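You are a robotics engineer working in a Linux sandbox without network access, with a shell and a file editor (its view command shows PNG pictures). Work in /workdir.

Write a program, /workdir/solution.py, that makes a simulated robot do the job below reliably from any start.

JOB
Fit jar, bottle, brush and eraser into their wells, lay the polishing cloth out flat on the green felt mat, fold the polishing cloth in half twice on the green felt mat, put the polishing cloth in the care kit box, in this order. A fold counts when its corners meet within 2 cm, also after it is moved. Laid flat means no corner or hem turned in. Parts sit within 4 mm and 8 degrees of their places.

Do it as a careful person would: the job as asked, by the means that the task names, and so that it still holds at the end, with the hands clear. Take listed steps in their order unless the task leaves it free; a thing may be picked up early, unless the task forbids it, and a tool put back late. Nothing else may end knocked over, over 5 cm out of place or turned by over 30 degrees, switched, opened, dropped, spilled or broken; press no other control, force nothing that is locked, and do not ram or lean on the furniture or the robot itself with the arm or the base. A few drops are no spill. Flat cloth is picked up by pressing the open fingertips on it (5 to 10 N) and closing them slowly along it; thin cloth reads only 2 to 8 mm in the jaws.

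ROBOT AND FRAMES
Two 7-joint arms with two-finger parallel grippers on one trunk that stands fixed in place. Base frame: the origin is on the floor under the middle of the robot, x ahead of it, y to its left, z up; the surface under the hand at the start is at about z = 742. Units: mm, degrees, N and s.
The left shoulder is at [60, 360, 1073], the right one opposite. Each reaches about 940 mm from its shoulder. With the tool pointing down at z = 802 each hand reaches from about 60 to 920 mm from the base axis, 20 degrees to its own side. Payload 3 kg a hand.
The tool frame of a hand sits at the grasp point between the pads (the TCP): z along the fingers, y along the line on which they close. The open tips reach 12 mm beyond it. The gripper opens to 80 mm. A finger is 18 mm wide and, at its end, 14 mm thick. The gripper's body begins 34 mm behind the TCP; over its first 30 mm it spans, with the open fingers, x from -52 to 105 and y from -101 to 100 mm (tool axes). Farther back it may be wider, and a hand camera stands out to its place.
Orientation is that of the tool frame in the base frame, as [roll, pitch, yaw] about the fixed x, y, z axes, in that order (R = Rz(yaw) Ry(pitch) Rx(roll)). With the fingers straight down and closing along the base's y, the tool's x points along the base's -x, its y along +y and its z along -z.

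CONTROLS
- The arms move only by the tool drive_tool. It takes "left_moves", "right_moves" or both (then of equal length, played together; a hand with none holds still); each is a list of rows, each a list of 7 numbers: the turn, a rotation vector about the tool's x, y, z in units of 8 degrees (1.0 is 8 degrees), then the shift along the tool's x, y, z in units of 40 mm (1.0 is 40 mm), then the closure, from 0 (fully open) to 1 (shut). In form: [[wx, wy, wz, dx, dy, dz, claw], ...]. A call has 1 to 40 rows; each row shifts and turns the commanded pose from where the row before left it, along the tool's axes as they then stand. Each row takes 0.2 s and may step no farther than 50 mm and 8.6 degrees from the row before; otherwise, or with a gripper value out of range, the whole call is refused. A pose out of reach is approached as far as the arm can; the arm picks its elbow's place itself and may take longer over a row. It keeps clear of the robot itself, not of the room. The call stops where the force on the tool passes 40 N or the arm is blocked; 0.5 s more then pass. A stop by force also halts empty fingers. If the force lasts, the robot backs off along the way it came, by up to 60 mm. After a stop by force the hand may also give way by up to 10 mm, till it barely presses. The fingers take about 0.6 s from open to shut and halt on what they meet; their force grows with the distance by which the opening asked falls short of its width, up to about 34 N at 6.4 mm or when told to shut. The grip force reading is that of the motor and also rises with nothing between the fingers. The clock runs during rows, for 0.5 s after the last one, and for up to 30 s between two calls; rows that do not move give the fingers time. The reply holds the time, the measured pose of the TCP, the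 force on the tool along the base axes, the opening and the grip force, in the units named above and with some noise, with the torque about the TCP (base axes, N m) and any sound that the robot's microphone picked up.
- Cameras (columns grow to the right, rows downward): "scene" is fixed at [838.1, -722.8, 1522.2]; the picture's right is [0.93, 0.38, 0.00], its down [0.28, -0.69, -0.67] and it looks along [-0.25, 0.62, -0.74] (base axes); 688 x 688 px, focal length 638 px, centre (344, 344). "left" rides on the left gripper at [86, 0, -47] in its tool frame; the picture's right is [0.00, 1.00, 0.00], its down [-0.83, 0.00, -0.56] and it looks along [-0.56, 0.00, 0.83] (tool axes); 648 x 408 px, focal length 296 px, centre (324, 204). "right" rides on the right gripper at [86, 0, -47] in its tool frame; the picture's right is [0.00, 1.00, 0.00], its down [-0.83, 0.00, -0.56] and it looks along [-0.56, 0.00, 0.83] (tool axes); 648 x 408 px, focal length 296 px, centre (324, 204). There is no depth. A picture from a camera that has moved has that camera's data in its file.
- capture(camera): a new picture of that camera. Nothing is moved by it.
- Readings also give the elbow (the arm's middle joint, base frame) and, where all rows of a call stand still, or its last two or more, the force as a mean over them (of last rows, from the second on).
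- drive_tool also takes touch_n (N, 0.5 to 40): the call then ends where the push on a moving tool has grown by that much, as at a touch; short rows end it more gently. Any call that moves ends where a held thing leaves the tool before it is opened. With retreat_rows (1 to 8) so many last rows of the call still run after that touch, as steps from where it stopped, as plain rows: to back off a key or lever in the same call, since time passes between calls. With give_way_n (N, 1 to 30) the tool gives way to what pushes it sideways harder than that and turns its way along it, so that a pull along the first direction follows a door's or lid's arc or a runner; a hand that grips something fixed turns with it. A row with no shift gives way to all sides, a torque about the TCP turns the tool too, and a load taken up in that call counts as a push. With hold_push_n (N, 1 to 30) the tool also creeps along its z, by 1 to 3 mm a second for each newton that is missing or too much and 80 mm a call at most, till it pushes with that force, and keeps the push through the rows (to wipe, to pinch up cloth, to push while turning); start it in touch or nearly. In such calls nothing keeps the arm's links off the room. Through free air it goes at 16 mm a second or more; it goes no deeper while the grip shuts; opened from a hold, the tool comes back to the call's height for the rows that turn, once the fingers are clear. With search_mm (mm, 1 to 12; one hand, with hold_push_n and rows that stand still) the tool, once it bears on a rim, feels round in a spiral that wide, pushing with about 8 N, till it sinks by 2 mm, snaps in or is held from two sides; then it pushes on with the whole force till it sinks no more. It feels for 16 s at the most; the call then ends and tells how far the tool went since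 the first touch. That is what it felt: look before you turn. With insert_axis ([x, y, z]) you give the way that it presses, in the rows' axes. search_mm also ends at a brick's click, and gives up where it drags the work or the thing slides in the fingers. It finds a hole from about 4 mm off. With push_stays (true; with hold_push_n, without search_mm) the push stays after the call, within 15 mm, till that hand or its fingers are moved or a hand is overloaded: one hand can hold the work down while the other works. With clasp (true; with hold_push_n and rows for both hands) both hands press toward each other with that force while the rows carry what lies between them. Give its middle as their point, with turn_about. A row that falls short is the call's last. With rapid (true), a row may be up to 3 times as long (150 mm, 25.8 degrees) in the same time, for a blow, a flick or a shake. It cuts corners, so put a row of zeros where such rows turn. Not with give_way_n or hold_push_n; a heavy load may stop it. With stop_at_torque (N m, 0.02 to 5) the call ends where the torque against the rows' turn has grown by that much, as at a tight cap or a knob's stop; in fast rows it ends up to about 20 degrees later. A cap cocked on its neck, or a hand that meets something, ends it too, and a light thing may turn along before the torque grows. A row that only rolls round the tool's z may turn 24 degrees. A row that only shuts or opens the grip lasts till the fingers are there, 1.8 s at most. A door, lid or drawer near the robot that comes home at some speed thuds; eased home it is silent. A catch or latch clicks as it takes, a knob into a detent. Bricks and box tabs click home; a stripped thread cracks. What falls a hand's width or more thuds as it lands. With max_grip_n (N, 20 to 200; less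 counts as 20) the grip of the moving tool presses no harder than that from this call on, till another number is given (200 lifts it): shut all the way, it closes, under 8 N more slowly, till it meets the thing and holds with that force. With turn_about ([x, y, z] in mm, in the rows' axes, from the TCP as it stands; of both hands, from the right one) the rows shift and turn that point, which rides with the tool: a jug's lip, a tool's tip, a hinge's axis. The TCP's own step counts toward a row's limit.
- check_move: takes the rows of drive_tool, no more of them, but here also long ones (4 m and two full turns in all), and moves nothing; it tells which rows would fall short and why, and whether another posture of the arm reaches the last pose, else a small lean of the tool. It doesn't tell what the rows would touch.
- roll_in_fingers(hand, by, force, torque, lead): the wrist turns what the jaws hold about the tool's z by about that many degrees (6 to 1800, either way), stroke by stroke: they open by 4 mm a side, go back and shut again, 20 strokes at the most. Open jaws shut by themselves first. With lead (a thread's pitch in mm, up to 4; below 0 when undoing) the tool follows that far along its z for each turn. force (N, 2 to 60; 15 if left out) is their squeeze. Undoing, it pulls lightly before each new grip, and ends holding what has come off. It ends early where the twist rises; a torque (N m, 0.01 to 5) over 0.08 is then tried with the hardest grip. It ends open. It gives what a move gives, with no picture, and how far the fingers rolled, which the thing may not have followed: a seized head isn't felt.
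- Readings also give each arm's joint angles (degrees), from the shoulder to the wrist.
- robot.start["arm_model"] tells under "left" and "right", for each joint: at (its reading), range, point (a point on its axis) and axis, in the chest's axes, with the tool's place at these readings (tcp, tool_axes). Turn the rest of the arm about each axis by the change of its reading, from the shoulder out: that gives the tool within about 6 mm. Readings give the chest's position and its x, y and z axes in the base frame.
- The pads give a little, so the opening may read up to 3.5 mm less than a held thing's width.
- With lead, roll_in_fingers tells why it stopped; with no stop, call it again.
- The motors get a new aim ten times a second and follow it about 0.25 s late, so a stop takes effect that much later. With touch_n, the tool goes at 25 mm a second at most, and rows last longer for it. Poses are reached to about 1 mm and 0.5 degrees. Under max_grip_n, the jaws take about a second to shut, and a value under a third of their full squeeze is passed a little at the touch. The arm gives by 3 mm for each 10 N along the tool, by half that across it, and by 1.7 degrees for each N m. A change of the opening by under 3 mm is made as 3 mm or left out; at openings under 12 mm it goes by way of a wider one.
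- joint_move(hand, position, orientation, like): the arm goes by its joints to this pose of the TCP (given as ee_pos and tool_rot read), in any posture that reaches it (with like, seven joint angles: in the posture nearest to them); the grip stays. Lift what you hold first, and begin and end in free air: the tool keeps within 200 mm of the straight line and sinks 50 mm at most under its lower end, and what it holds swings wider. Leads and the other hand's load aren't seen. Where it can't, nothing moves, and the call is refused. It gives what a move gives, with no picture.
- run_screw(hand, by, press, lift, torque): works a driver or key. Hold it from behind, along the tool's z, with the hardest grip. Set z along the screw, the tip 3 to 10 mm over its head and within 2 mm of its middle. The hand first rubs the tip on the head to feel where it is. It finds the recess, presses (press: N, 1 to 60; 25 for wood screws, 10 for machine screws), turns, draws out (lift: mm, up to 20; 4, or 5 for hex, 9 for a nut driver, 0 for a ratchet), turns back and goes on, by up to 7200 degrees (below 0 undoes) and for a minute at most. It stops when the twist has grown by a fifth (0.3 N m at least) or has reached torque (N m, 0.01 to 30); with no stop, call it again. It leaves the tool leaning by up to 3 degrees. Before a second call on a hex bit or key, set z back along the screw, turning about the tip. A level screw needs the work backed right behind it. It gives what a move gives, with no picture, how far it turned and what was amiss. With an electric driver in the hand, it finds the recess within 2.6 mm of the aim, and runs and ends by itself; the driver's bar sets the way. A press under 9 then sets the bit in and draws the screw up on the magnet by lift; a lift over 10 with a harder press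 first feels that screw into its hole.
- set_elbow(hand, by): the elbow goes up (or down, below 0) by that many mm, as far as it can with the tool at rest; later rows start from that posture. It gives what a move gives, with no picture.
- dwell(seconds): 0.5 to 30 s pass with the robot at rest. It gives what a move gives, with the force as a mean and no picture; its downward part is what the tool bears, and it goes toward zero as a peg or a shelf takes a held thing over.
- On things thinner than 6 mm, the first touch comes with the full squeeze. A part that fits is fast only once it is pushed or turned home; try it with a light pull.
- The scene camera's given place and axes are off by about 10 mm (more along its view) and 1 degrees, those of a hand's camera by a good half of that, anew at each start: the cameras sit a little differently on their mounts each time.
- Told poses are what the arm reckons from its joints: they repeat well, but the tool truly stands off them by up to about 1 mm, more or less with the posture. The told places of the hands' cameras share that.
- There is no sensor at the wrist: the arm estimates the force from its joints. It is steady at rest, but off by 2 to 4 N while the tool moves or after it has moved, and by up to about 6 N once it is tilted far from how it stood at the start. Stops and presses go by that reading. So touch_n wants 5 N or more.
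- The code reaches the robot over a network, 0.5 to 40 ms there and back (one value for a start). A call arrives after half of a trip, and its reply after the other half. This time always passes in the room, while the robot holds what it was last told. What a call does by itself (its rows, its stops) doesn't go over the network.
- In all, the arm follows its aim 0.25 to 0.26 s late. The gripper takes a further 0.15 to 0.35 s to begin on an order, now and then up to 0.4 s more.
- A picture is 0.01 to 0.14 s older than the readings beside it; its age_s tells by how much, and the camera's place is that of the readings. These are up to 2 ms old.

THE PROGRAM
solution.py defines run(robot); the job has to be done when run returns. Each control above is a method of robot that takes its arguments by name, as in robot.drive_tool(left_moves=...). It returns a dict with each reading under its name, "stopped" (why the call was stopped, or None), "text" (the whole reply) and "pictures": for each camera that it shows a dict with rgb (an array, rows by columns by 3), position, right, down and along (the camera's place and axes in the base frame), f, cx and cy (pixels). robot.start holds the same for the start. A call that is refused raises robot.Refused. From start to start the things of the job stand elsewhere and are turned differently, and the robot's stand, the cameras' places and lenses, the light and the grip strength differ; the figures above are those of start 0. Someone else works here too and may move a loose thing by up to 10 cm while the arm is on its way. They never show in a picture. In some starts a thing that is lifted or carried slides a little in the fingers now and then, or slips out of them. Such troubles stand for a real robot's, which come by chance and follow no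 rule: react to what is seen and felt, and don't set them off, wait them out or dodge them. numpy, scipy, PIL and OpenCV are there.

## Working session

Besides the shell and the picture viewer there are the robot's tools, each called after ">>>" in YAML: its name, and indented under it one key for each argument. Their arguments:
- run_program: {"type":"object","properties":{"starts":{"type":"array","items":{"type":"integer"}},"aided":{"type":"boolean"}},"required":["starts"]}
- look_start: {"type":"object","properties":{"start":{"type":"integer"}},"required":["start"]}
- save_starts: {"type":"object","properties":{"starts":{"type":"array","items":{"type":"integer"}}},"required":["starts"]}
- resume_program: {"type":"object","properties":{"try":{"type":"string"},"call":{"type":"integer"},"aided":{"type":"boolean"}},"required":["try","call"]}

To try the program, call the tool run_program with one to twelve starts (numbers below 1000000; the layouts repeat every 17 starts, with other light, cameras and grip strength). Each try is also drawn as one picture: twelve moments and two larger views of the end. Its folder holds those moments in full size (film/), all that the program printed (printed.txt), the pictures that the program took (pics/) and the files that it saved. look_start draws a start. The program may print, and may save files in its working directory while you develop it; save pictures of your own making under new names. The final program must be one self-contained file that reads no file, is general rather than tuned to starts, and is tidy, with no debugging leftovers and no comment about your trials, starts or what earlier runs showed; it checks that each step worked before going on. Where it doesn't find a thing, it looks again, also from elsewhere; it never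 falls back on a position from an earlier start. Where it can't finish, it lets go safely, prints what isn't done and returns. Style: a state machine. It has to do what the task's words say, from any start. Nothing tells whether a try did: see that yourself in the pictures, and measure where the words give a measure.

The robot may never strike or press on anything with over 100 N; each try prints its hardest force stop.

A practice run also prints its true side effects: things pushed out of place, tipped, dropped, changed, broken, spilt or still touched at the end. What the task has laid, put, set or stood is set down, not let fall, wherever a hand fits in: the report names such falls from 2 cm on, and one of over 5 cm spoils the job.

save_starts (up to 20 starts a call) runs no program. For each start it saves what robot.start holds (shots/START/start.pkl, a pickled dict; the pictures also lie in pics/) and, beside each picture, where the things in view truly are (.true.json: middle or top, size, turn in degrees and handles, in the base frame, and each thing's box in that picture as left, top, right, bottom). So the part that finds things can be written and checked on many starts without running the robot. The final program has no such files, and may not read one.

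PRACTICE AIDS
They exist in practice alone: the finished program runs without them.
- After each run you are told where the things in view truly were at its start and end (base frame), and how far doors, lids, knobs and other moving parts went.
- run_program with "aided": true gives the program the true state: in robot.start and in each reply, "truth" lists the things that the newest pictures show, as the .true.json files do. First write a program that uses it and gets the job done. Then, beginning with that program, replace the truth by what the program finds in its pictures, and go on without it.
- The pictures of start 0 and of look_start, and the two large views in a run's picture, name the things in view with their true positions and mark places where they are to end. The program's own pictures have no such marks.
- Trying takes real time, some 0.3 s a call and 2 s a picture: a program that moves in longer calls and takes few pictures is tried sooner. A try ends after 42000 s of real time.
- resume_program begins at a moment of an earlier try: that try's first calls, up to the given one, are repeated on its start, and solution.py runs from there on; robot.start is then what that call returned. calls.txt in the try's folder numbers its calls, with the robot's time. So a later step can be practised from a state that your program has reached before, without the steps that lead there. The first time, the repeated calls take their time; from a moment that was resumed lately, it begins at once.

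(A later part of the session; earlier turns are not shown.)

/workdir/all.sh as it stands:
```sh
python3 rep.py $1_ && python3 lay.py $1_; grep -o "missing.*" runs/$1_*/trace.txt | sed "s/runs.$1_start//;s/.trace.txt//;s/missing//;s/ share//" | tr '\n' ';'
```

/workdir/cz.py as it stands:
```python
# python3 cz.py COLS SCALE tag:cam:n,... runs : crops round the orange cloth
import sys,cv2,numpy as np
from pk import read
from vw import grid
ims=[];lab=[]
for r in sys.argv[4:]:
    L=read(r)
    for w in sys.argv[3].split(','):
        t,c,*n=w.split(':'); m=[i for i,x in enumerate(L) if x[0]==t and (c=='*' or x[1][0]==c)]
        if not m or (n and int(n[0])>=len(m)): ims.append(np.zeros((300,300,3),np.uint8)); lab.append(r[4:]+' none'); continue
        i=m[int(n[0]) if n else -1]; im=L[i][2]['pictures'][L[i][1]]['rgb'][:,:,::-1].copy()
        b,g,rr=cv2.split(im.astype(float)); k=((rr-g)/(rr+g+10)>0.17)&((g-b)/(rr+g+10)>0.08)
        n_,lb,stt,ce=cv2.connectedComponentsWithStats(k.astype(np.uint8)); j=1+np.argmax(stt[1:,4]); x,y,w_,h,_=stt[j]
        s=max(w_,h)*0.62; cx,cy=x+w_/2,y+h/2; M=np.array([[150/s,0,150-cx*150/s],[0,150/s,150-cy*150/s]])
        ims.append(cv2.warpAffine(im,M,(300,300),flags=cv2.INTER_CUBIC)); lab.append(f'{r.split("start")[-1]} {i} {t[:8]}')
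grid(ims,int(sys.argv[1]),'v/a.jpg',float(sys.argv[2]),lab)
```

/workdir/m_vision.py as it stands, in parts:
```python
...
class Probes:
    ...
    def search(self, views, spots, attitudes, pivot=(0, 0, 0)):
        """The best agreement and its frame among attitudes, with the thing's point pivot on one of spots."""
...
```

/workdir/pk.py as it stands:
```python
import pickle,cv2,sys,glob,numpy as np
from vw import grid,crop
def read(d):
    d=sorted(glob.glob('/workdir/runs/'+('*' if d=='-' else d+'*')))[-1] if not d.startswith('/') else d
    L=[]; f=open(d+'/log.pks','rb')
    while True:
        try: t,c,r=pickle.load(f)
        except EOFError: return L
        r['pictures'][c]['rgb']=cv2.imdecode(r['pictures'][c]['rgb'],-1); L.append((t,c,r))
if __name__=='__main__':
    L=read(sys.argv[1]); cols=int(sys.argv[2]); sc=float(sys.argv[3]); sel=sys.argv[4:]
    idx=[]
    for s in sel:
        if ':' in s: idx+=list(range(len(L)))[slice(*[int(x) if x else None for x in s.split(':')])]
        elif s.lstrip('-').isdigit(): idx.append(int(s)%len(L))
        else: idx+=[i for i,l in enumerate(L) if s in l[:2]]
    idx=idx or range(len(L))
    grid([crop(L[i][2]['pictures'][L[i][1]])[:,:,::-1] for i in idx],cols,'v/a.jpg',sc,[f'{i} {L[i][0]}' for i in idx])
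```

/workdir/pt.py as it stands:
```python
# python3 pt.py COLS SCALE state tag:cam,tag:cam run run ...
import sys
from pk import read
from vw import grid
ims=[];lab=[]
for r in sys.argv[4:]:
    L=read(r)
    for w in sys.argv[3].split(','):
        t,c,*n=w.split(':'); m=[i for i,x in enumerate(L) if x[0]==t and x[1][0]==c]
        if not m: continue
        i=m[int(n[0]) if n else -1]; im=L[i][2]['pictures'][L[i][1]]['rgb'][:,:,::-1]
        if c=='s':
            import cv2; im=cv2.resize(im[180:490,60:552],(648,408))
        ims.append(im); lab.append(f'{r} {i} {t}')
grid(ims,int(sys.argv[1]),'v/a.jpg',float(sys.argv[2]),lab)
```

```bash
cd /workdir; sh all.sh 142; python3 cz.py 6 0.8 'place_packet:*:0' $(cd runs; ls -d 142_*)
```

```text
368 416s t4 i4 | sm2 ce F1 press_crease F2 tp jog | f1 8/5 | 5.9/7.0 | pp13 tp17 ck15 ck12 |  
369 470s t4 i6 SEARCH insp | sm2 ce F1 press_crease F2 tp jog | f1 7/5 8/6 | 6.3/14.3 | pp12 tp14 ck22 ck11 |  
370 429s t4 i5 | sm2 ce F1 press_crease F2 tp jog | f1 9/3 7/3 | 6.4/3.5 | pp11 tp15 ck16 ck10 |  
371 426s t5 i4 insp | sm2 ce F1 press_crease F2 tp jog | f1 7/5 7/6 | 5.9/9.7 | pp13 tp13 ck21 ck12 |  
372 536s t7 i4 insp insp insp | sm2 ce F1 press_crease F22 tp jog | f1 7/6 5/8 | 11.4/6.6 5.9/7.3 | pp14 tp14 ck27 ck14 |  
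373 442s t5 i5 insp | sm2 ce F1 press_crease F2 tp jog | f1 8/6 7/7 | 6.0/3.2 | pp12 tp13 ck19 ck13 |  
374 491s t7 i4 insp insp insp | sm2 ce F1 press_crease F2 tp jog | f1 9/6 9/7 | 6.6/14.0 | pp10 tp16 ck22 ck10 |  
375 458s t5 i4 stand insp | sm2 ce F1 press_crease F2 tp jog | f1 8/6 6/8 | 6.2/12.7 | pp11 tp16 ck18 ck11 | sq#277  
376 717s t6 i4 insp insp | sm2 ce F1 press_crease F27 tp jog | f1 11/6 6/28 | 3.4/4.9 3.4/11.8 3.4/6.5 3.4/4.9 3.4/11.0 3.4/6.1 3.4/4.2 | pp15 tp9 ck25 ck13 |  
377 396s t4 i4 | sm2 ce F1 press_crease F2 tp jog | f1 9/5 8/6 | 6.4/3.2 | pp11 tp19 ck18 ck13 |  
378 456s t4 i4 | sm2 ce F1 press_crease F2 tp jog | f1 7/5 5/3 | 5.1/5.0 | pp19 pp22 pp21 tp28 ck29 ck19 |  
379 476s t6 i4 insp insp | sm2 ce F1 press_crease F2 tp jog | f1 8/3 7/5 | 6.3/14.1 | pp12 tp16 ck18 ck10 | tp#306  
142 368     1,  3  -2, -4  -3, -6 |  -8,  6  -8,  1 -12, -2 |  -3,  3  -1,  0  -4, -3 | 17 15 12
142 369     0,  3  -3, -1  -4, -3 | -11,  7 -16,  4 -20, -1 |  -1,  1  -4,  1  -6, -4 | 14 22 11
142 370     6,  1   4, -4  -1, -4 |  -6,  6  -5,  2 -11, -3 |  -4,  4   1, -1  -3, -3 | 15 16 10
142 371    -1,  1  -1, -1  -5, -1 | -11,  4 -12,  2 -18, -4 |  -1,  1   0,  0  -6, -4 | 13 21 12
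142 372    -2,  5  -4, -1  -8, -1 | -11,  6 -18,  8 -25,  0 |   5,  5   3,  7  -4, -1 | 14 27 14
142 373    -1,  2  -4,  5  -6,  1 |  -8,  6 -12,  5 -16,  1 |  -5,  5  -4,  4  -3,  0 | 13 19 13
142 374     0,  4  -6,  6  -4,  0 | -11,  6 -19,  6 -21,  1 |   2,  2  -2,  4  -4, -3 | 16 22 10
142 375     0,  3  -4, -1  -5, -4 |  -9,  6 -11,  0 -16, -3 |  -2,  2  -3, -1  -5, -5 | 16 18 11
142 376    -1,  6  -5,  2  -3, -3 | -10,  8 -18,  8 -22,  4 |   8,  8   6,  8   4,  4 | 9 25 13
142 377     0,  3  -7,  3  -5, -1 |  -8,  6 -13,  5 -14,  3 |  -1,  1  -4,  3  -2, -1 | 19 18 13
142 378   -15,  1 -13,  6 -24,  4 | -14, -3 -17,  3 -25,-10 |  -1, -1  -2,  2 -11, -8 | 28 29 19
142 379    -1,  2  -1,  1  -4,  1 |  -8,  4  -9,  1 -13, -4 |  -1,  1  -1, -1  -3, -3 | 16 18 10
median      0,  3  -4,  0  -5, -1 | -10,  6 -13,  4 -17, -2 |  -1,  2  -2,  1  -4, -3 |
sd          5,  1   4,  3   6,  3 |   2,  3   4,  3   5,  3 |   3,  2   3,  3   3,  3 |
368: 9.4 0.269;369: 7.2 0.269;370: 10.3 0.277;371: 8.5 0.274;372: 8.5 0.263;373: 8.5 0.273;374: 8.1 0.271;375: 7.8 0.269;376: 6.7 0.265;377: 9.2 0.271;378: 29.7 0.244;378: 20.1 0.250;379: 7.2 0.273;
```

View /workdir/v/a.jpg

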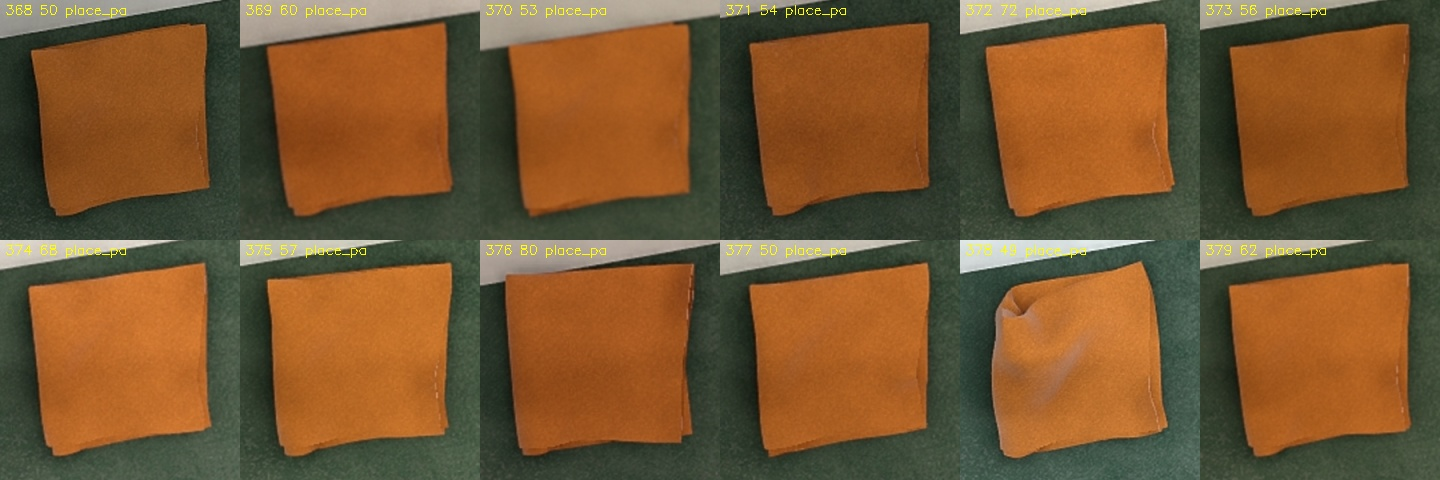

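```bash
cd /workdir; python3 pt.py 3 0.75 'place_strip:l,Dlift:r,over:r' 142_start378 142_start377 142_start379; for s in 378 377 379; do echo $s; sed -n '/== press_crease/,/== place_packet/p' runs/142_start$s/trace.txt | grep "^#.*t=\|> cloth\|@" | tail -22 | cut -c1-260; done
```

```text
378
#198 t=278.1 real 3 n=24   | l [634.0, -25.2, 890.1] [-176.6, 14.9, -3.3] F[-0.4, 0.0, 0.6] o57.3 g0 | r [444.7, -13.7, 889.5] [176.4, 20.0, 176.5] F[-0.5, -0.4, -0.9] o57.4 g0
#201 t=280.0 real 1 n=6   | l [633.9, -25.7, 787.2] [-176.6, 15.0, -3.3] F[-1.0, -0.4, 0.5] o57.3 g0 | r [524.6, -18.9, 786.6] [176.5, 20.0, 176.5] F[-1.3, 0.6, -1.8] o57.4 g0
#202 t=280.9 real 1 n=2   | l [634.0, -25.9, 761.4] [-176.6, 15.0, -3.3] F[-1.5, -0.1, 0.5] o57.3 g0 | r [525.4, -18.1, 761.3] [176.4, 20.0, 176.5] F[-0.4, 0.7, -0.7] o57.4 g0
#203 t=282.4 real 3 n=5   | l [634.5, -25.8, 758.2] [-177.4, 14.9, -3.8] F[-7.0, 4.6, 13.8] o56.5 g0 | r [525.2, -18.0, 758.4] [177.1, 20.1, 176.6] F[-3.0, -0.2, 10.6] o57.4 g0
#204 t=285.2 real 9 n=8 {'max_grip_n': 200} stopped in row 8 (right hand): the held thing left the tool; the commanded pose is now the measured one | l [636.7, -7.6, 758.4] [-176.5, 14.3, -3.6] F[-1.6, -0.3, 1.4] o16.5 g0 | r [527.1, 2.8, 758.1] [176.2, 20.1, 
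#205 t=286.2 real 3 n=2   | l [636.6, -7.4, 758.0] [-176.6, 14.6, -3.7] F[-0.8, -2.5, 13.4] o16.2 g0 | r [526.3, 2.4, 757.5] [176.4, 20.4, 176.5] F[2.6, 0.7, 6.1] o15.5 g2
#206 t=287.3 real 4 n=3   | l [634.2, -3.0, 758.2] [-176.5, 15.0, -3.6] F[-0.7, -1.2, 2.6] o16.3 g0 | r [525.2, 3.0, 758.2] [176.7, 20.1, 176.6] F[-0.2, -0.2, -1.1] o15.4 g1
#207 t=289.5 real 8 n=1 {'max_grip_n': 20}  | l [633.9, -3.2, 758.4] [-176.6, 15.3, -3.7] F[-2.5, -0.1, 3.3] o7.0 g22 | r [525.9, 3.2, 759.4] [176.4, 20.0, 176.5] F[1.8, 0.1, 3.2] o5.9 g19
#208 t=291.1 real 6 n=3   | l [634.1, 5.5, 791.7] [179.9, 14.9, -3.4] F[-1.9, -0.2, -0.4] o5.1 g18 | r [525.7, 11.7, 791.1] [-180.0, 20.0, 176.5] F[1.3, 0.5, -0.5] o5.0 g16
   @ Dlift [[666, 253, 743], [646, 3, 775], [640, 4, 796], [665, 256, 745]] 801.0 o [5.0] [526, 12, 791]
#211 t=295.6 real 17 n=19   | l [646.5, 211.1, 766.0] [179.8, 14.9, -3.4] F[-0.5, -2.0, 1.7] o5.4 g19 | r [538.3, 216.9, 768.4] [180.0, 20.1, 176.5] F[0.1, -1.2, 6.0] o5.1 g17
   @ over [[667, 256, 743], [658, 208, 750], [652, 209, 770], [666, 259, 745]] 784.0 o [5.1] [538, 217, 768]
#213 t=298.0 real 8 n=9 {'max_grip_n': 200}  | l [647.9, 232.9, 765.3] [179.9, 15.2, -3.4] F[-0.5, -0.7, 0.2] o50.4 g0 | r [539.5, 239.2, 765.0] [-179.7, 19.9, 176.6] F[-0.5, 0.6, -1.1] o49.4 g0
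#214 t=299.1 real 3 n=3   | l [647.4, 232.7, 809.8] [179.9, 15.2, -3.4] F[0.2, -0.1, 0.4] o50.4 g0 | r [538.8, 239.0, 810.4] [-179.8, 19.9, 176.6] F[-1.7, 0.1, -2.5] o49.4 g0
#215 t=300.7 real 1 n=3   | l [645.3, 185.9, 801.3] [-180.0, 15.1, -3.3] F[-0.5, -0.4, 0.5] o6.1 g0 | r [536.3, 192.2, 801.5] [-180.0, 20.0, 176.6] F[-0.5, 0.4, -1.0] o6.6 g0
   @ risen [[666, 260, 743], [657, 240, 766], [667, 256, 754], [665, 264, 744]] 784.0 o [6.6] [536, 192, 802]
#217 t=302.6 real 5 n=3   | l [645.4, 186.0, 761.5] [-179.9, 15.0, -3.3] F[-2.1, 0.7, 3.9] o6.1 g0 | r [536.5, 192.0, 760.7] [-179.8, 20.0, 176.6] F[-1.1, 1.1, -0.2] o5.4 g0
#218 t=303.5 real 3 n=2   | l [645.3, 185.9, 761.1] [-179.9, 14.9, -3.3] F[-2.7, 1.2, 6.9] o6.1 g0 | r [536.4, 192.0, 760.2] [-179.8, 20.0, 176.5] F[-1.3, 0.6, 0.6] o5.4 g0
#219 t=306.2 real 12 n=11 {'max_grip_n': 200}  | l [647.4, 211.4, 761.2] [179.8, 14.7, -3.5] F[-1.2, -3.4, 6.0] o60.0 g0 | r [538.4, 219.4, 760.6] [179.6, 20.2, 176.2] F[-0.6, -1.6, 4.0] o59.8 g0
#220 t=307.4 real 3 n=3   | l [646.4, 213.2, 803.6] [179.9, 14.9, -3.5] F[-0.6, -1.0, -1.1] o60.5 g0 | r [538.3, 218.9, 803.6] [179.9, 20.1, 176.3] F[-0.9, 0.5, -1.8] o60.3 g0
   @ after [[666, 271, 743], [661, 264, 757], [668, 268, 745], [665, 275, 744]] 783.0 o [60.3] [538, 219, 804]
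#222 t=308.8 real 1 n=3   | l [646.8, 212.4, 889.4] [179.8, 14.9, -3.4] F[-0.6, -0.6, 0.2] o60.5 g0 | r [458.1, 224.6, 889.8] [-179.9, 20.1, 176.5] F[-0.1, 0.6, -1.0] o60.3 g0
377
#191 t=259.9 real 3 n=23   | l [642.5, -29.8, 889.5] [-176.5, 15.2, -1.3] F[-1.0, 0.8, 1.7] o57.0 g0 | r [451.8, -28.6, 889.5] [176.7, 19.6, 179.0] F[0.1, -1.5, 0.0] o57.0 g0
#194 t=261.7 real 1 n=6   | l [642.5, -30.1, 787.1] [-176.5, 15.1, -1.2] F[-0.5, 0.5, 1.4] o57.0 g0 | r [531.1, -29.4, 786.3] [176.7, 19.7, 179.2] F[0.2, -0.8, -1.1] o57.0 g0
#195 t=262.6 real 1 n=2   | l [642.3, -30.2, 760.9] [-176.5, 15.1, -1.1] F[-1.0, 1.3, 3.0] o57.0 g0 | r [531.2, -29.3, 760.8] [176.6, 19.7, 179.1] F[0.0, -0.3, -0.5] o57.0 g0
#196 t=264.1 real 3 n=5   | l [642.7, -30.4, 757.4] [-177.3, 14.9, -1.5] F[-3.7, 5.9, 14.9] o56.3 g0 | r [531.0, -29.0, 758.3] [177.5, 19.8, 179.4] F[-0.1, -1.6, 11.2] o57.0 g0
#197 t=266.6 real 7 n=8 {'max_grip_n': 200} stopped in row 8 (left hand): the held thing left the tool; the commanded pose is now the measured one | l [642.8, -13.0, 758.1] [-176.7, 14.5, -1.5] F[-1.0, 0.1, 2.2] o15.0 g0 | r [531.8, -9.1, 758.2] [176.6, 19.9, 
#198 t=267.5 real 3 n=2   | l [643.7, -11.3, 757.4] [-176.8, 14.7, -1.0] F[-2.9, -3.5, 12.3] o14.7 g0 | r [533.0, -7.8, 757.8] [176.3, 20.0, 178.7] F[-1.4, -3.4, 9.0] o15.4 g2
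#199 t=268.6 real 3 n=3   | l [643.3, -6.9, 758.1] [-176.7, 15.0, -0.9] F[0.4, -1.2, 1.1] o15.0 g0 | r [532.7, -6.7, 758.4] [176.4, 20.0, 178.7] F[1.1, -1.8, 0.8] o15.4 g1
#200 t=270.8 real 7 n=1 {'max_grip_n': 20}  | l [643.3, -6.9, 758.2] [-176.5, 14.9, -0.9] F[-0.1, 0.0, 1.8] o6.7 g17 | r [533.6, -6.5, 758.9] [176.3, 20.1, 178.7] F[1.0, -1.6, 2.2] o3.2 g19
#201 t=272.5 real 6 n=3   | l [643.4, 1.3, 791.9] [-179.9, 15.0, -0.9] F[-1.8, 0.3, 0.7] o6.4 g19 | r [533.0, 1.8, 791.6] [179.9, 20.2, 178.7] F[1.1, -1.3, -0.3] o3.2 g19
   @ Dlift [[664, 249, 743], [663, -2, 775], [661, -1, 784], [668, 255, 744]] 800.0 o [3.2] [533, 2, 792]
#204 t=276.9 real 18 n=19   | l [646.7, 214.7, 765.8] [180.0, 15.0, -0.9] F[-1.0, -0.7, 2.8] o6.7 g19 | r [537.0, 217.3, 770.7] [179.6, 20.3, 178.7] F[-0.3, 0.2, 7.2] o3.5 g21
   @ over [[661, 255, 743], [666, 212, 751], [664, 212, 758], [665, 261, 745]] 779.0 o [3.5] [537, 217, 771]
#206 t=279.2 real 9 n=9 {'max_grip_n': 200}  | l [647.1, 236.5, 765.2] [180.0, 15.0, -1.0] F[-0.9, -0.8, 1.8] o49.9 g0 | r [538.1, 236.8, 766.2] [-179.9, 20.0, 178.9] F[0.1, -1.4, -0.9] o49.6 g0
#207 t=280.4 real 3 n=3   | l [646.7, 236.0, 810.1] [180.0, 14.9, -1.0] F[-0.2, 1.2, -0.1] o49.9 g0 | r [538.3, 236.9, 811.7] [180.0, 20.1, 178.9] F[0.1, 0.0, -0.9] o49.6 g0
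#208 t=282.0 real 1 n=3   | l [646.5, 189.8, 801.3] [179.9, 15.0, -1.0] F[0.0, 1.4, 0.8] o6.4 g0 | r [537.1, 190.3, 802.2] [-180.0, 20.3, 178.9] F[0.6, -1.0, 0.1] o7.0 g0
   @ risen [[661, 256, 743], [659, 255, 759], [663, 261, 746], [665, 262, 745]] 779.0 o [7.0] [537, 190, 802]
#210 t=284.3 real 6 n=3   | l [646.6, 189.3, 761.2] [179.9, 15.1, -1.0] F[-1.6, 1.6, 4.1] o5.4 g0 | r [536.7, 189.9, 762.4] [-179.8, 20.2, 178.9] F[0.5, -0.6, 0.2] o5.8 g0
#211 t=285.2 real 3 n=2   | l [646.8, 189.2, 760.8] [179.9, 15.1, -1.0] F[-2.1, 1.6, 5.9] o5.4 g0 | r [536.7, 189.8, 760.6] [-179.8, 20.2, 178.9] F[0.4, -0.9, 1.1] o5.8 g0
#212 t=287.9 real 12 n=11 {'max_grip_n': 200}  | l [646.8, 215.4, 760.7] [179.8, 14.8, -1.3] F[-0.7, -2.2, 6.4] o59.8 g0 | r [538.0, 217.6, 760.8] [179.9, 20.0, 178.6] F[0.3, -2.7, 3.8] o59.5 g0
#213 t=289.0 real 3 n=3   | l [646.6, 217.2, 803.5] [179.9, 14.9, -1.2] F[-0.2, 1.4, -0.2] o60.2 g0 | r [537.4, 218.0, 805.2] [-180.0, 20.1, 178.7] F[0.1, -0.1, -1.5] o59.8 g0
   @ after [[663, 270, 743], [661, 274, 752], [666, 275, 746], [667, 275, 745]] 765.0 o [59.8] [537, 218, 805]
#215 t=290.9 real 1 n=3   | l [646.9, 216.8, 889.7] [179.8, 15.0, -1.2] F[-0.1, 1.4, 0.4] o60.2 g0 | r [457.8, 218.9, 890.2] [-180.0, 20.1, 178.7] F[0.2, -0.5, 0.1] o59.8 g0
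379
#242 t=332.7 real 1 n=2   | l [636.3, -29.3, 760.7] [-176.5, 14.9, -3.5] F[1.1, 1.6, 1.1] o56.6 g0 | r [527.5, -25.5, 762.3] [176.5, 20.1, 176.7] F[0.0, 0.8, 2.4] o57.0 g0
#243 t=334.2 real 3 n=5   | l [636.6, -29.6, 758.3] [-177.3, 14.9, -4.1] F[-6.0, 8.3, 15.9] o55.5 g0 | r [527.3, -25.5, 758.7] [176.9, 20.2, 176.7] F[0.1, 0.2, 6.5] o57.0 g0
#244 t=336.5 real 7 n=8 {'max_grip_n': 200}  | l [637.9, -11.9, 758.2] [-176.6, 14.4, -3.8] F[0.3, -2.4, 10.3] o13.7 g0 | r [528.4, -4.8, 757.9] [176.3, 19.9, 176.3] F[-4.0, -3.0, 10.1] o15.5 g8
#245 t=338.2 real 5 n=3   | l [637.6, -7.1, 758.4] [-176.3, 15.1, -3.7] F[0.3, 1.3, 1.5] o15.5 g0 | r [529.4, -2.8, 759.6] [176.3, 19.9, 176.4] F[-0.4, 2.2, 0.1] o15.2 g7
#246 t=339.5 real 4 n=1 {'max_grip_n': 20}  | l [637.2, -6.7, 758.6] [-176.1, 14.9, -3.6] F[0.6, 1.5, 1.3] o6.3 g21 | r [529.4, -2.8, 759.6] [176.3, 19.9, 176.4] F[-0.5, 2.2, 0.1] o14.1 g17
#247 t=340.2 real 2 n=1 {'max_grip_n': 20}  | l [637.2, -6.7, 758.6] [-176.1, 14.9, -3.6] F[0.6, 1.6, 1.3] o6.3 g21 | r [529.4, -2.8, 759.6] [176.3, 19.9, 176.4] F[-0.5, 2.2, 0.1] o14.1 g18
#248 t=340.9 real 2 n=1 {'max_grip_n': 20}  | l [637.2, -6.7, 758.6] [-176.1, 14.9, -3.6] F[0.7, 1.7, 1.3] o6.3 g21 | r [529.4, -2.8, 759.6] [176.3, 19.9, 176.4] F[-0.5, 2.2, 0.1] o14.1 g18
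#249 t=341.6 real 2 n=1 {'max_grip_n': 20}  | l [637.2, -6.7, 758.6] [-176.1, 14.9, -3.6] F[0.6, 1.5, 1.3] o6.3 g20 | r [529.4, -2.8, 759.6] [176.3, 19.9, 176.4] F[-0.5, 2.2, 0.1] o14.1 g17
#250 t=342.7 real 3 n=3   | l [637.6, 2.2, 791.6] [-179.9, 15.0, -3.4] F[0.7, 2.3, 0.7] o6.3 g20 | r [529.4, 5.8, 793.1] [179.8, 20.0, 176.8] F[-2.1, 1.4, 0.6] o14.1 g18
   @ Dlift [[668, 249, 743], [657, -3, 773], [657, -2, 782], [672, 253, 746]] 797.0 o [14.1] [529, 6, 793]
#253 t=347.1 real 14 n=19   | l [649.9, 214.1, 766.4] [180.0, 15.0, -3.4] F[1.0, 1.2, 1.2] o6.7 g21 | r [542.3, 218.6, 768.2] [179.8, 20.4, 176.7] F[-1.6, 0.0, 0.7] o14.1 g17
   @ over [[666, 256, 743], [669, 210, 750], [669, 210, 757], [670, 260, 746]] 772.0 o [14.1] [542, 219, 768]
#255 t=349.5 real 7 n=9 {'max_grip_n': 200}  | l [650.9, 232.5, 765.9] [180.0, 15.0, -3.4] F[-0.7, 1.2, 0.9] o50.0 g0 | r [543.4, 236.1, 767.9] [179.8, 20.3, 176.7] F[-0.5, 1.7, 0.0] o50.0 g0
#256 t=350.6 real 2 n=3   | l [651.3, 232.4, 811.3] [-179.9, 14.9, -3.4] F[0.8, 2.9, -0.5] o50.0 g0 | r [542.8, 236.1, 812.8] [179.8, 20.3, 176.6] F[0.1, -0.5, 0.8] o50.0 g0
#257 t=352.2 real 1 n=3   | l [648.6, 189.4, 802.1] [180.0, 15.0, -3.3] F[1.0, 1.9, 1.1] o5.9 g0 | r [540.6, 193.4, 804.0] [179.8, 20.0, 176.7] F[0.0, 0.1, 1.2] o6.7 g0
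   @ risen [[666, 256, 743], [670, 249, 761], [672, 258, 745], [670, 261, 745]] 766.0 o [6.7] [541, 193, 804]
#259 t=353.5 real 2 n=3   | l [649.0, 189.3, 761.9] [180.0, 15.0, -3.3] F[0.3, 2.9, 2.4] o5.9 g0 | r [540.8, 193.3, 763.4] [179.9, 20.0, 176.7] F[-1.2, 0.8, 1.6] o6.7 g0
#260 t=354.9 real 6 n=2   | l [649.0, 189.2, 761.2] [180.0, 15.0, -3.3] F[-0.6, 3.4, 5.7] o5.9 g0 | r [541.1, 192.6, 761.9] [179.9, 20.0, 176.7] F[-1.3, 0.0, 1.3] o5.5 g0
#261 t=357.6 real 11 n=11 {'max_grip_n': 200}  | l [650.8, 215.1, 761.6] [-179.9, 14.7, -3.6] F[-0.1, 0.1, 3.1] o59.9 g0 | r [542.0, 220.3, 761.4] [179.7, 20.2, 176.6] F[-1.3, 0.5, 1.3] o59.9 g0
#262 t=358.9 real 3 n=3   | l [650.2, 216.1, 804.5] [-179.8, 14.8, -3.4] F[0.3, 2.5, -0.6] o59.9 g0 | r [542.3, 220.3, 806.3] [179.8, 20.2, 176.6] F[-1.0, 0.7, 2.0] o60.3 g0
   @ after [[667, 268, 743], [672, 266, 754], [673, 271, 747], [671, 273, 745]] 766.0 o [60.3] [542, 220, 806]
#264 t=360.0 real 1 n=3   | l [650.0, 216.1, 890.0] [-179.8, 14.8, -3.4] F[-0.2, 2.6, -0.1] o59.9 g0 | r [462.2, 225.2, 891.7] [179.7, 20.3, 176.6] F[0.4, -1.0, -1.2] o60.3 g0
```

View /workdir/v/a.jpg

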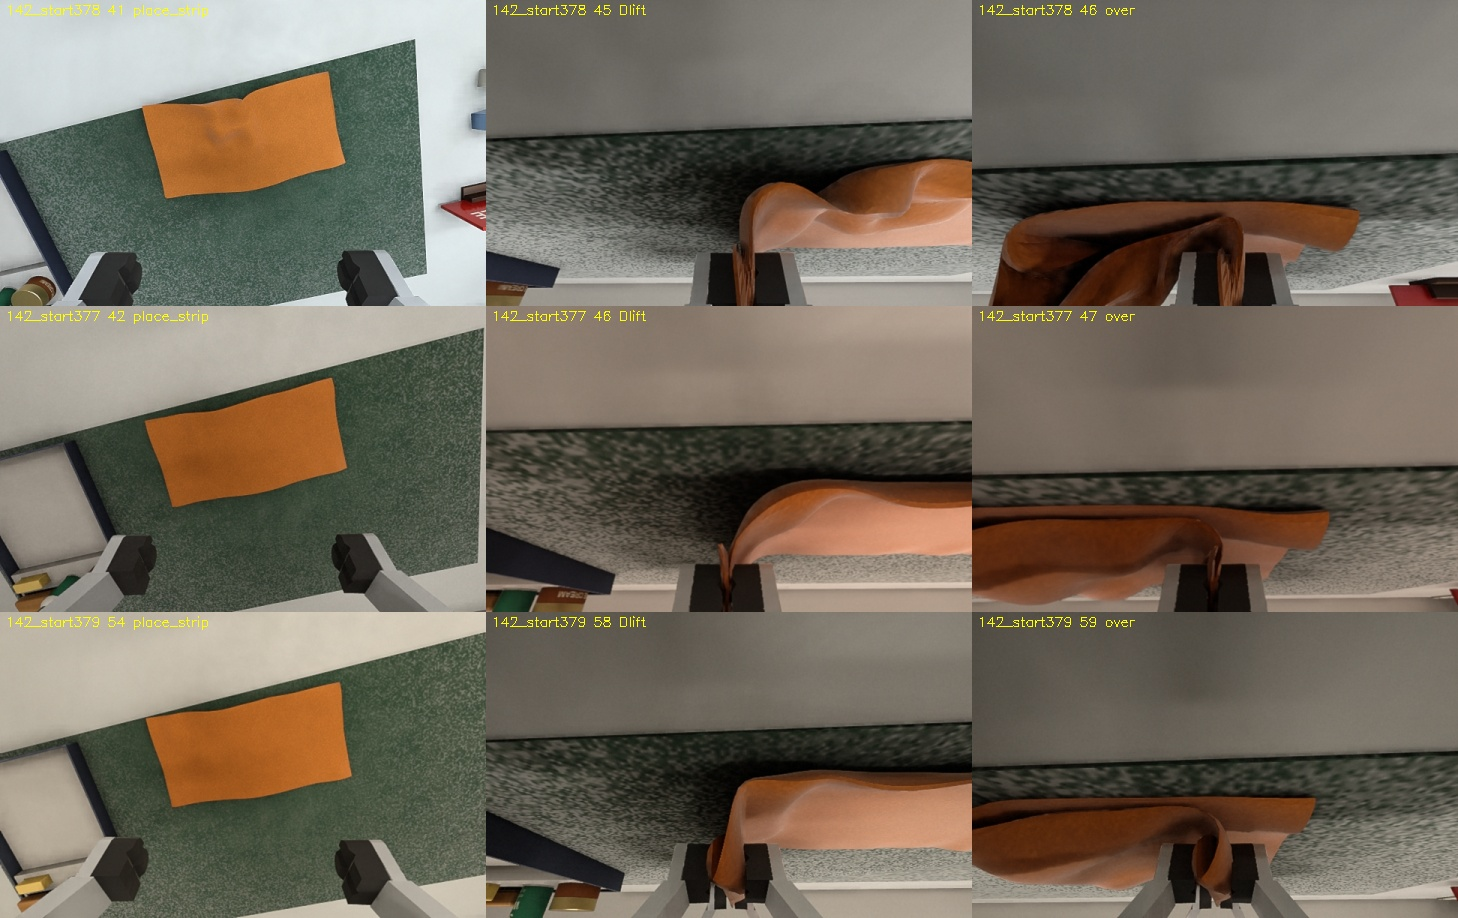

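```bash
cd /workdir; python3 cz.py 6 0.8 'place_strip:*:0,press_crease:*:0,place_strip:*' 142_start378 142_start376 142_start377 142_start379 142_start372 142_start374; sed -n '/== fold_once/,/== fold_twice/p' runs/142_start378/trace.txt | grep "^#.*t=\|> cloth\|@\|==" | cut -c1-230
```

```text
== fold_once  (after call 147)
#148 t=203.6 real 0 n=1   | l [658.5, 103.2, 1030.3] [-180.0, -19.9, 168.1] F[-0.5, -1.6, -1.0] o80.0 g0 | r [429.1, -439.3, 999.7] [179.9, -0.3, -180.0] F[0.1, 0.1, 0.4] o80.0 g0
#149 t=206.6 real 2 n=12   | l [676.7, 218.4, 889.7] [179.9, -0.1, 85.5] F[-1.2, -0.8, -1.1] o57.0 g0 | r [652.9, -93.0, 890.0] [-179.9, -0.4, -95.0] F[1.5, -0.1, 0.6] o57.0 g0
#152 t=208.5 real 1 n=6   | l [676.9, 218.5, 787.2] [179.8, -0.1, 85.6] F[-1.1, -0.7, -0.1] o57.0 g0 | r [660.1, -13.6, 786.8] [-179.9, -0.4, -94.5] F[0.4, 0.2, 0.0] o57.0 g0
#153 t=209.4 real 1 n=2   | l [677.3, 218.6, 760.2] [179.8, -0.1, 85.6] F[-1.7, -0.8, 0.0] o57.0 g0 | r [660.5, -13.2, 760.1] [-179.8, -0.3, -94.5] F[-0.1, 0.4, -0.1] o57.0 g0
#154 t=210.7 real 3 n=4   | l [677.1, 218.6, 756.1] [179.9, -0.2, 85.6] F[-4.1, -0.1, 8.6] o57.1 g0 | r [660.4, -13.5, 755.9] [-179.9, -0.3, -94.5] F[-2.6, -1.3, 8.7] o57.0 g0
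#155 t=216.5 real 13 n=7 {'max_grip_n': 200}  | l [677.8, 218.5, 756.0] [179.7, -0.1, 85.6] F[-3.0, -0.7, 7.6] o22.1 g1 | r [660.4, -12.4, 755.9] [-179.7, 0.2, -94.7] F[-2.7, 0.2, 8.0] o21.1 g1
#156 t=217.6 real 3 n=3   | l [677.2, 218.7, 758.3] [179.7, 0.0, 85.6] F[-1.3, -1.8, -1.0] o21.6 g0 | r [661.0, -13.5, 757.9] [-179.7, 0.1, -94.7] F[-0.8, 1.1, 0.2] o21.0 g0
#157 t=220.0 real 5 n=1 {'max_grip_n': 20}  | l [677.2, 218.7, 758.3] [179.7, 0.0, 85.7] F[-1.3, -1.9, -1.0] o2.4 g19 | r [660.3, -13.8, 757.9] [-179.7, 0.1, -94.7] F[-0.6, 0.3, 0.3] o2.4 g19
   @ pinched [[552, 262, 744], [523, -40, 743], [791, -54, 743], [806, 253, 743]] 762.0 o [2.4, 2.4] [677, 219, 758]
#160 t=222.6 real 7 n=10   | l [727.1, 214.4, 899.9] [179.7, 0.0, 85.7] F[-0.6, -1.3, -0.6] o2.4 g19 | r [709.6, -17.5, 900.4] [-179.9, 0.0, -94.7] F[-1.2, 0.8, -1.4] o2.4 g19
#161 t=226.5 real 10 n=17   | l [547.1, 228.5, 763.6] [179.9, 0.1, 85.6] F[-0.7, 0.1, -0.3] o2.6 g19 | r [531.2, -2.5, 763.1] [-179.8, 0.0, -94.7] F[-0.6, 0.3, 0.5] o2.4 g18
#162 t=227.7 real 3 n=1   | l [547.2, 228.5, 763.6] [179.9, 0.1, 85.6] F[-0.7, 0.1, -1.1] o24.5 g0 | r [530.0, -3.0, 763.3] [-179.8, 0.0, -94.7] F[-0.2, 0.3, -1.1] o24.3 g0
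#163 t=228.8 real 2 n=3   | l [547.0, 229.4, 807.5] [179.9, 0.1, 85.6] F[-1.1, -0.7, -0.9] o24.5 g0 | r [530.6, -2.7, 807.8] [-179.8, 0.0, -94.7] F[0.4, 0.0, -2.0] o24.3 g0
#164 t=229.9 real 1 n=3   | l [547.6, 229.1, 889.8] [-180.0, 0.1, 85.6] F[-0.1, 0.1, -0.8] o24.5 g0 | r [524.3, -82.6, 889.6] [-179.7, 0.2, -94.7] F[0.2, 1.6, -0.5] o24.3 g0
== place_strip  (after call 164)
#165 t=230.6 real 0 n=1   | r [524.1, -82.5, 889.5] [-179.8, 0.0, -94.7] F[0.0, 1.5, -0.2] o24.3 g0
#166 t=233.6 real 1 n=12   | r [429.8, -440.3, 1000.7] [-180.0, 0.2, 179.9] F[0.3, 2.2, -0.2] o80.0 g0
#167 t=234.3 real 0 n=1   | l [547.6, 229.2, 889.8] [179.9, 0.1, 85.6] F[-1.6, 0.0, -0.9] o24.5 g0
#168 t=237.2 real 2 n=12   | l [586.4, 99.1, 1030.1] [179.8, -20.1, 166.6] F[-1.7, -0.3, -0.5] o80.0 g0
   > cloth share 0.518 yaw -3.8 [600. 108.] [[530, 267], [509, -43], [662, -48], [680, 261]] [311, 153, 310, 150, 342, 349] TRUE ([306, 5, 305, 7, 302, 309], (0.52, 763.0))
== press_crease  (after call 169)
#170 t=238.1 real 0 n=1   | l [586.5, 99.2, 1030.3] [179.8, -20.0, 166.5] F[-1.7, -0.3, -0.5] o80.0 g0
#171 t=240.6 real 1 n=9   | l [429.7, 420.5, 999.5] [180.0, -0.1, 179.8] F[-1.0, -0.1, -0.4] o80.0 g0
#172 t=241.3 real 0 n=1   | r [429.6, -440.0, 1000.4] [-180.0, 0.2, 180.0] F[0.0, 0.7, -1.8] o80.0 g0
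#173 t=245.0 real 2 n=15   | r [538.3, 162.5, 888.9] [-179.9, -0.3, 176.5] F[-1.1, 0.3, -1.6] o35.5 g0
#174 t=246.1 real 1 n=3   | r [538.8, 162.5, 849.1] [-179.9, -0.3, 176.5] F[0.3, 0.8, -0.8] o35.5 g0
#176 t=247.3 real 1 n=3   | r [538.7, 162.2, 781.1] [-179.9, -0.3, 176.5] F[-0.5, 0.7, -0.1] o35.5 g0
#177 t=248.2 real 2 n=2   | r [538.3, 164.4, 765.4] [-179.6, -0.2, 176.4] F[-1.9, 4.2, 16.2] o35.4 g0
#178 t=249.6 real 3 n=4   | r [539.0, 162.7, 756.3] [-180.0, -0.1, 176.5] F[-1.7, -1.3, 8.1] o35.5 g0
#179 t=250.5 real 2 n=2   | r [538.8, 162.5, 780.7] [-179.9, -0.2, 176.5] F[-0.2, 0.2, -0.8] o35.5 g0
#180 t=251.8 real 1 n=4   | r [536.4, 87.5, 780.9] [-180.0, -0.2, 176.5] F[-0.2, 0.3, 0.3] o35.5 g0
#181 t=252.7 real 2 n=2   | r [536.5, 86.9, 758.9] [-179.9, -0.3, 176.5] F[-1.0, 1.0, 0.0] o35.5 g0
#182 t=254.1 real 3 n=4   | r [537.1, 87.3, 756.0] [-180.0, -0.1, 176.5] F[-2.9, -2.3, 8.9] o35.5 g0
#183 t=255.0 real 2 n=2   | r [535.9, 87.1, 780.1] [-179.9, -0.3, 176.5] F[-0.1, 0.8, -0.4] o35.5 g0
#184 t=255.9 real 1 n=2   | r [533.4, 62.5, 780.6] [-180.0, -0.2, 176.5] F[-0.3, 2.2, -0.3] o35.5 g0
#185 t=256.8 real 2 n=2   | r [533.3, 62.3, 758.7] [-179.9, -0.3, 176.5] F[-0.6, 0.2, -0.1] o35.5 g0
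#186 t=258.2 real 3 n=4   | r [533.9, 62.9, 756.2] [-180.0, -0.2, 176.5] F[-3.3, -0.4, 7.1] o35.5 g0
#187 t=259.1 real 2 n=2   | r [533.7, 62.1, 780.3] [-179.9, -0.3, 176.5] F[-0.7, -0.2, -1.3] o35.5 g0
#188 t=260.4 real 1 n=4   | r [537.8, 137.4, 780.3] [-179.7, -0.3, 176.4] F[0.0, -0.3, -1.0] o35.5 g0
#189 t=261.3 real 2 n=2   | r [538.1, 137.0, 758.6] [-179.9, -0.3, 176.5] F[-0.4, 0.4, 0.8] o35.5 g0
#190 t=262.6 real 4 n=4   | r [538.0, 137.7, 756.5] [-179.9, -0.2, 176.5] F[-2.3, -1.6, 8.5] o35.7 g0
#191 t=263.6 real 3 n=2   | r [537.9, 137.1, 780.4] [-179.9, -0.3, 176.5] F[0.1, 0.4, 0.2] o35.5 g0
== place_strip  (after call 191)
#192 t=265.1 real 1 n=5   | r [538.2, 137.8, 888.3] [-179.9, -0.2, 176.5] F[-0.4, -0.7, -0.5] o35.5 g0
#193 t=268.9 real 2 n=15   | r [427.4, -440.3, 1000.2] [179.9, -0.2, 179.4] F[0.0, 1.4, -0.6] o79.8 g0
#194 t=269.6 real 1 n=1   | l [429.8, 420.0, 999.7] [180.0, -0.1, 179.8] F[-0.4, -1.1, -0.6] o80.0 g0
#195 t=271.9 real 1 n=9   | l [586.9, 101.6, 1029.5] [-180.0, -20.2, 166.6] F[-0.9, -0.7, 0.1] o80.0 g0
   > cloth share 0.507 yaw -3.4 [590. 108.] [[516, 254], [498, -33], [652, -46], [663, 260]] [288, 155, 306, 147, 329, 336] TRUE ([302, 4, 304, 5, 300, 306], (0.5, 760.0))
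== fold_twice  (after call 196)
```

View /workdir/v/a.jpg

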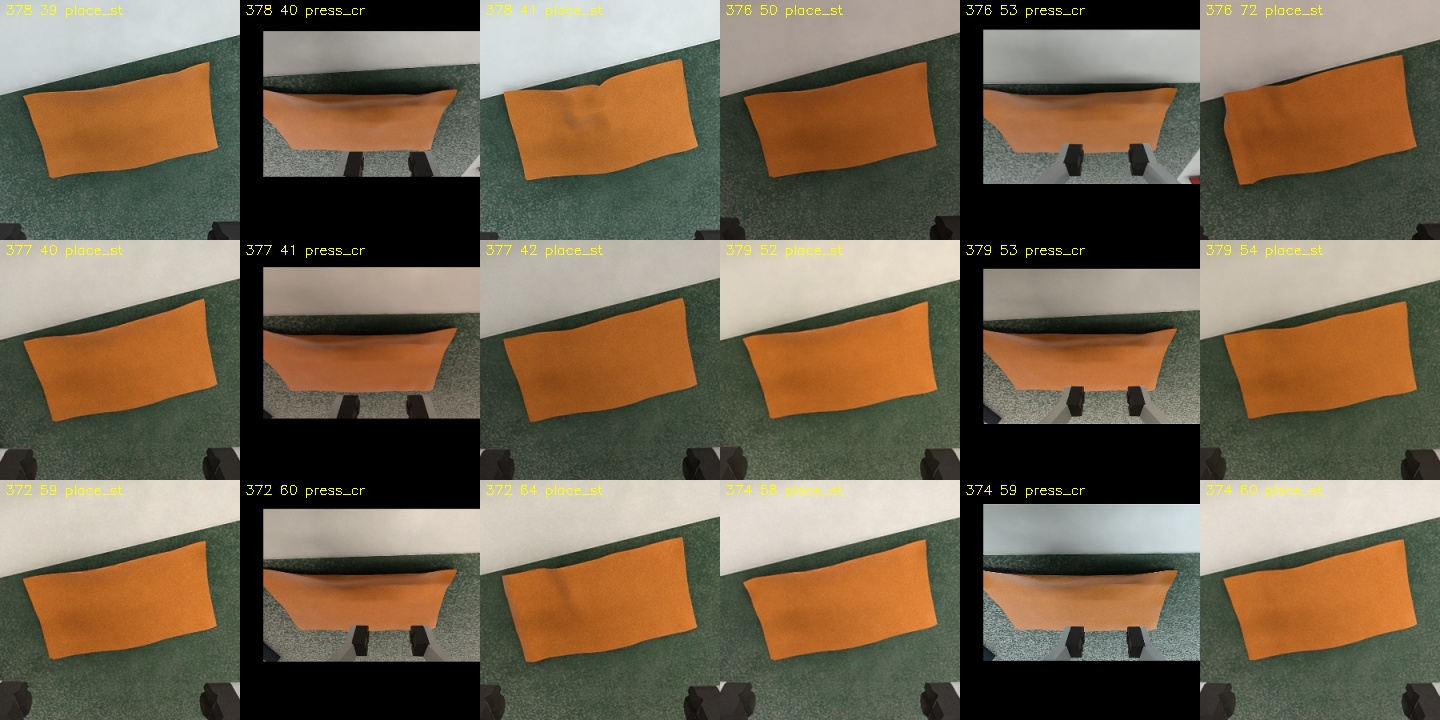

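```bash
cd /workdir; cat > pc.py <<'E'
import sys,glob,re
for d in sorted(glob.glob('runs/'+sys.argv[1]+'*')):
    st='';o=[];tops=[]
    for l in open(d+'/trace.txt'):
        if l.startswith('=='): st=l.split()[1]
        m=re.search(r'\| r \[[\d.-]+, [\d.-]+, ([\d.]+)\].*F\[.*, ([\d.-]+)\]',l)
        if st=='press_crease' and m and float(m[1])<775: o.append('%.0f:%.0f'%(float(m[1])-700,float(m[2])))
        if st=='place_strip' and '> cloth' in l: tops.append(re.search(r'([\d.]+)\)\)$',l.strip())[1][:3])
    print(d[5:],*o,'|',*tops)
E
python3 pc.py 142_; python3 cz.py 6 0.8 'place_strip:*' $(cd runs; ls -d 142_*);  sed -n '/== fold_twice/,/== place_packet/p' runs/142_start376/trace.txt | grep "^#.*t=\|> cloth\|@\|==" | head -24| cut -c1-260
```

```text
142_start368 62:1 57:3 61:1 56:3 62:2 57:5 61:1 57:5 | 762 758
142_start369 61:2 57:6 60:0 57:4 60:1 57:4 61:1 56:8 | 762 762 758
142_start370 59:0 57:5 59:1 56:6 59:-1 56:7 59:-1 56:6 | 763 763 758
142_start371 60:-0 57:4 59:-0 56:6 60:0 56:8 59:-1 56:8 | 761 757
142_start372 62:2 57:4 62:4 56:6 62:2 56:4 62:3 56:5 | 761 757 760
142_start373 57:3 56:13 57:2 56:12 57:2 56:11 57:2 56:14 | 762 757
142_start374 59:3 56:8 59:1 56:8 59:2 56:8 59:2 56:8 | 761 757
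142_start375 63:2 56:3 61:1 57:3 61:1 57:4 62:1 56:5 | 762 758
142_start376 59:0 56:9 59:-0 56:6 59:0 56:8 59:0 56:7 | 762 762 757 769 771 769 773 768 767
142_start377 61:0 56:4 61:0 56:5 60:2 56:8 60:1 56:5 | 762 757
142_start378 65:16 56:8 59:0 56:9 59:-0 56:7 59:1 56:8 | 763 760
142_start379 59:1 56:7 58:0 56:9 59:1 56:8 59:1 56:7 | 762 757
== fold_twice  (after call 244)
#245 t=343.6 real 0 n=1   | l [569.1, 122.1, 1030.5] [179.9, -19.7, 167.3] F[0.7, 0.0, -0.9] o80.2 g0 | r [429.4, -439.5, 1001.7] [-180.0, 0.2, 179.8] F[0.7, 0.1, -1.0] o79.8 g0
#246 t=348.7 real 3 n=23   | l [633.2, -6.9, 890.6] [-176.7, 15.1, -0.6] F[-0.5, 1.2, -0.3] o57.0 g0 | r [442.7, -6.9, 889.2] [176.7, 19.9, -179.9] F[0.6, -1.5, -0.1] o56.6 g0
#249 t=350.6 real 1 n=6   | l [632.6, -6.8, 787.2] [-176.7, 15.1, -0.5] F[-0.3, 0.5, -1.4] o57.0 g0 | r [522.4, -7.2, 785.8] [176.7, 19.9, -179.9] F[0.5, 1.8, 0.6] o56.6 g0
#250 t=351.6 real 1 n=2   | l [632.9, -7.0, 761.3] [-176.7, 15.1, -0.5] F[-0.8, -0.1, 0.3] o57.0 g0 | r [522.8, -7.3, 761.0] [176.7, 19.9, -179.9] F[-0.7, 0.0, 0.3] o56.6 g0
#251 t=353.1 real 3 n=5   | l [633.1, -7.2, 758.1] [-177.6, 15.0, -1.1] F[-7.2, 6.3, 14.6] o56.2 g0 | r [522.8, -7.2, 757.9] [177.5, 20.1, -179.7] F[-1.3, -1.1, 11.6] o56.6 g0
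#252 t=356.0 real 8 n=8 {'max_grip_n': 200} stopped in row 8 (right hand): the held thing left the tool; the commanded pose is now the measured one | l [634.3, 9.7, 758.6] [-176.5, 14.4, -0.6] F[-2.0, -0.7, 0.0] o16.0 g0 | r [521.7, 12.2, 757.9] [176.5, 20.0, 
#253 t=357.6 real 5 n=2   | l [634.8, 11.6, 758.0] [-176.6, 14.6, -0.4] F[-1.0, -3.7, 11.8] o15.6 g0 | r [523.3, 13.3, 757.8] [176.4, 19.9, 180.0] F[-0.1, 0.7, 9.8] o15.6 g0
#254 t=358.7 real 3 n=3   | l [634.5, 16.2, 758.3] [-176.5, 14.9, -0.3] F[0.0, -1.5, 1.7] o16.0 g0 | r [524.3, 14.6, 758.2] [176.5, 19.8, 179.9] F[0.4, -0.5, 0.9] o16.3 g0
#255 t=360.9 real 7 n=1 {'max_grip_n': 20}  | l [634.4, 16.4, 758.3] [-176.5, 15.1, -0.3] F[-2.2, 1.2, 4.3] o3.4 g20 | r [524.7, 14.6, 758.6] [176.4, 19.8, 179.9] F[1.4, 0.2, 1.5] o4.9 g21
#256 t=362.0 real 4 n=3   | l [633.9, 25.1, 790.8] [-179.8, 15.1, -0.3] F[-0.6, 0.2, -1.6] o3.4 g20 | r [524.2, 23.6, 791.7] [-179.7, 20.0, 179.8] F[-0.1, -0.9, -1.3] o4.9 g20
#257 t=363.3 real 5 n=4   | l [633.7, 16.4, 761.5] [-176.6, 15.0, -0.5] F[-0.9, 0.4, 0.2] o3.4 g20 | r [523.8, 15.0, 762.1] [176.8, 20.1, 179.9] F[0.2, -0.7, 0.4] o4.9 g20
#258 t=366.1 real 7 n=11 {'max_grip_n': 200}  | l [633.3, -9.1, 759.8] [-176.5, 15.0, -0.4] F[0.2, 1.1, -0.7] o56.6 g0 | r [524.2, -10.6, 761.7] [176.7, 20.2, 180.0] F[-0.1, 1.5, 1.1] o56.6 g0
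#259 t=367.2 real 2 n=3   | l [633.1, -9.0, 805.2] [-176.5, 15.0, -0.4] F[0.2, 0.3, -0.7] o56.6 g0 | r [524.2, -10.8, 806.3] [176.7, 20.1, 179.9] F[1.3, 0.0, -0.3] o56.6 g0
#260 t=368.5 real 1 n=3   | l [633.8, -9.2, 888.8] [-176.5, 14.9, -0.4] F[0.2, 1.3, -0.6] o56.6 g0 | r [444.2, -10.9, 889.6] [176.7, 20.2, 179.9] F[0.8, 0.3, -0.2] o56.6 g0
== place_strip  (after call 260)
#261 t=369.2 real 0 n=1   | r [444.1, -10.1, 889.6] [176.7, 20.2, 179.9] F[1.1, 0.3, -0.4] o56.6 g0
#262 t=372.2 real 1 n=11   | r [429.2, -440.3, 999.2] [179.8, -0.2, 179.7] F[-0.1, -0.2, -0.1] o79.8 g0
#263 t=372.9 real 0 n=1   | l [633.8, -9.2, 888.8] [-176.5, 15.0, -0.4] F[-0.1, -0.2, 0.3] o56.6 g0
#264 t=378.1 real 2 n=23   | l [566.6, 122.4, 1029.9] [-179.8, -19.9, 167.3] F[-0.2, 0.2, -1.0] o79.8 g0
   > cloth share 0.518 yaw -0.9 [583. 126.] [[509, 276], [502, -6], [659, -29], [655, 281]] [282, 159, 310, 146, 340, 325] TRUE ([262, 36, 299, 11, 288, 273], (0.49, 769.0))
== fold_twice  (after call 265)
#266 t=378.9 real 0 n=1   | l [566.6, 122.1, 1029.8] [-179.8, -19.9, 167.2] F[-0.2, 0.1, -1.0] o79.8 g0 | r [429.3, -440.3, 999.3] [-180.0, -0.2, 179.7] F[-0.2, 1.2, -0.9] o79.8 g0
#267 t=384.1 real 2 n=23   | l [632.8, -8.5, 889.4] [-176.5, 15.2, -1.0] F[0.4, 1.4, -0.2] o56.6 g0 | r [442.4, -4.4, 890.3] [176.4, 19.8, 179.1] F[0.0, -1.8, 0.5] o56.6 g0
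```

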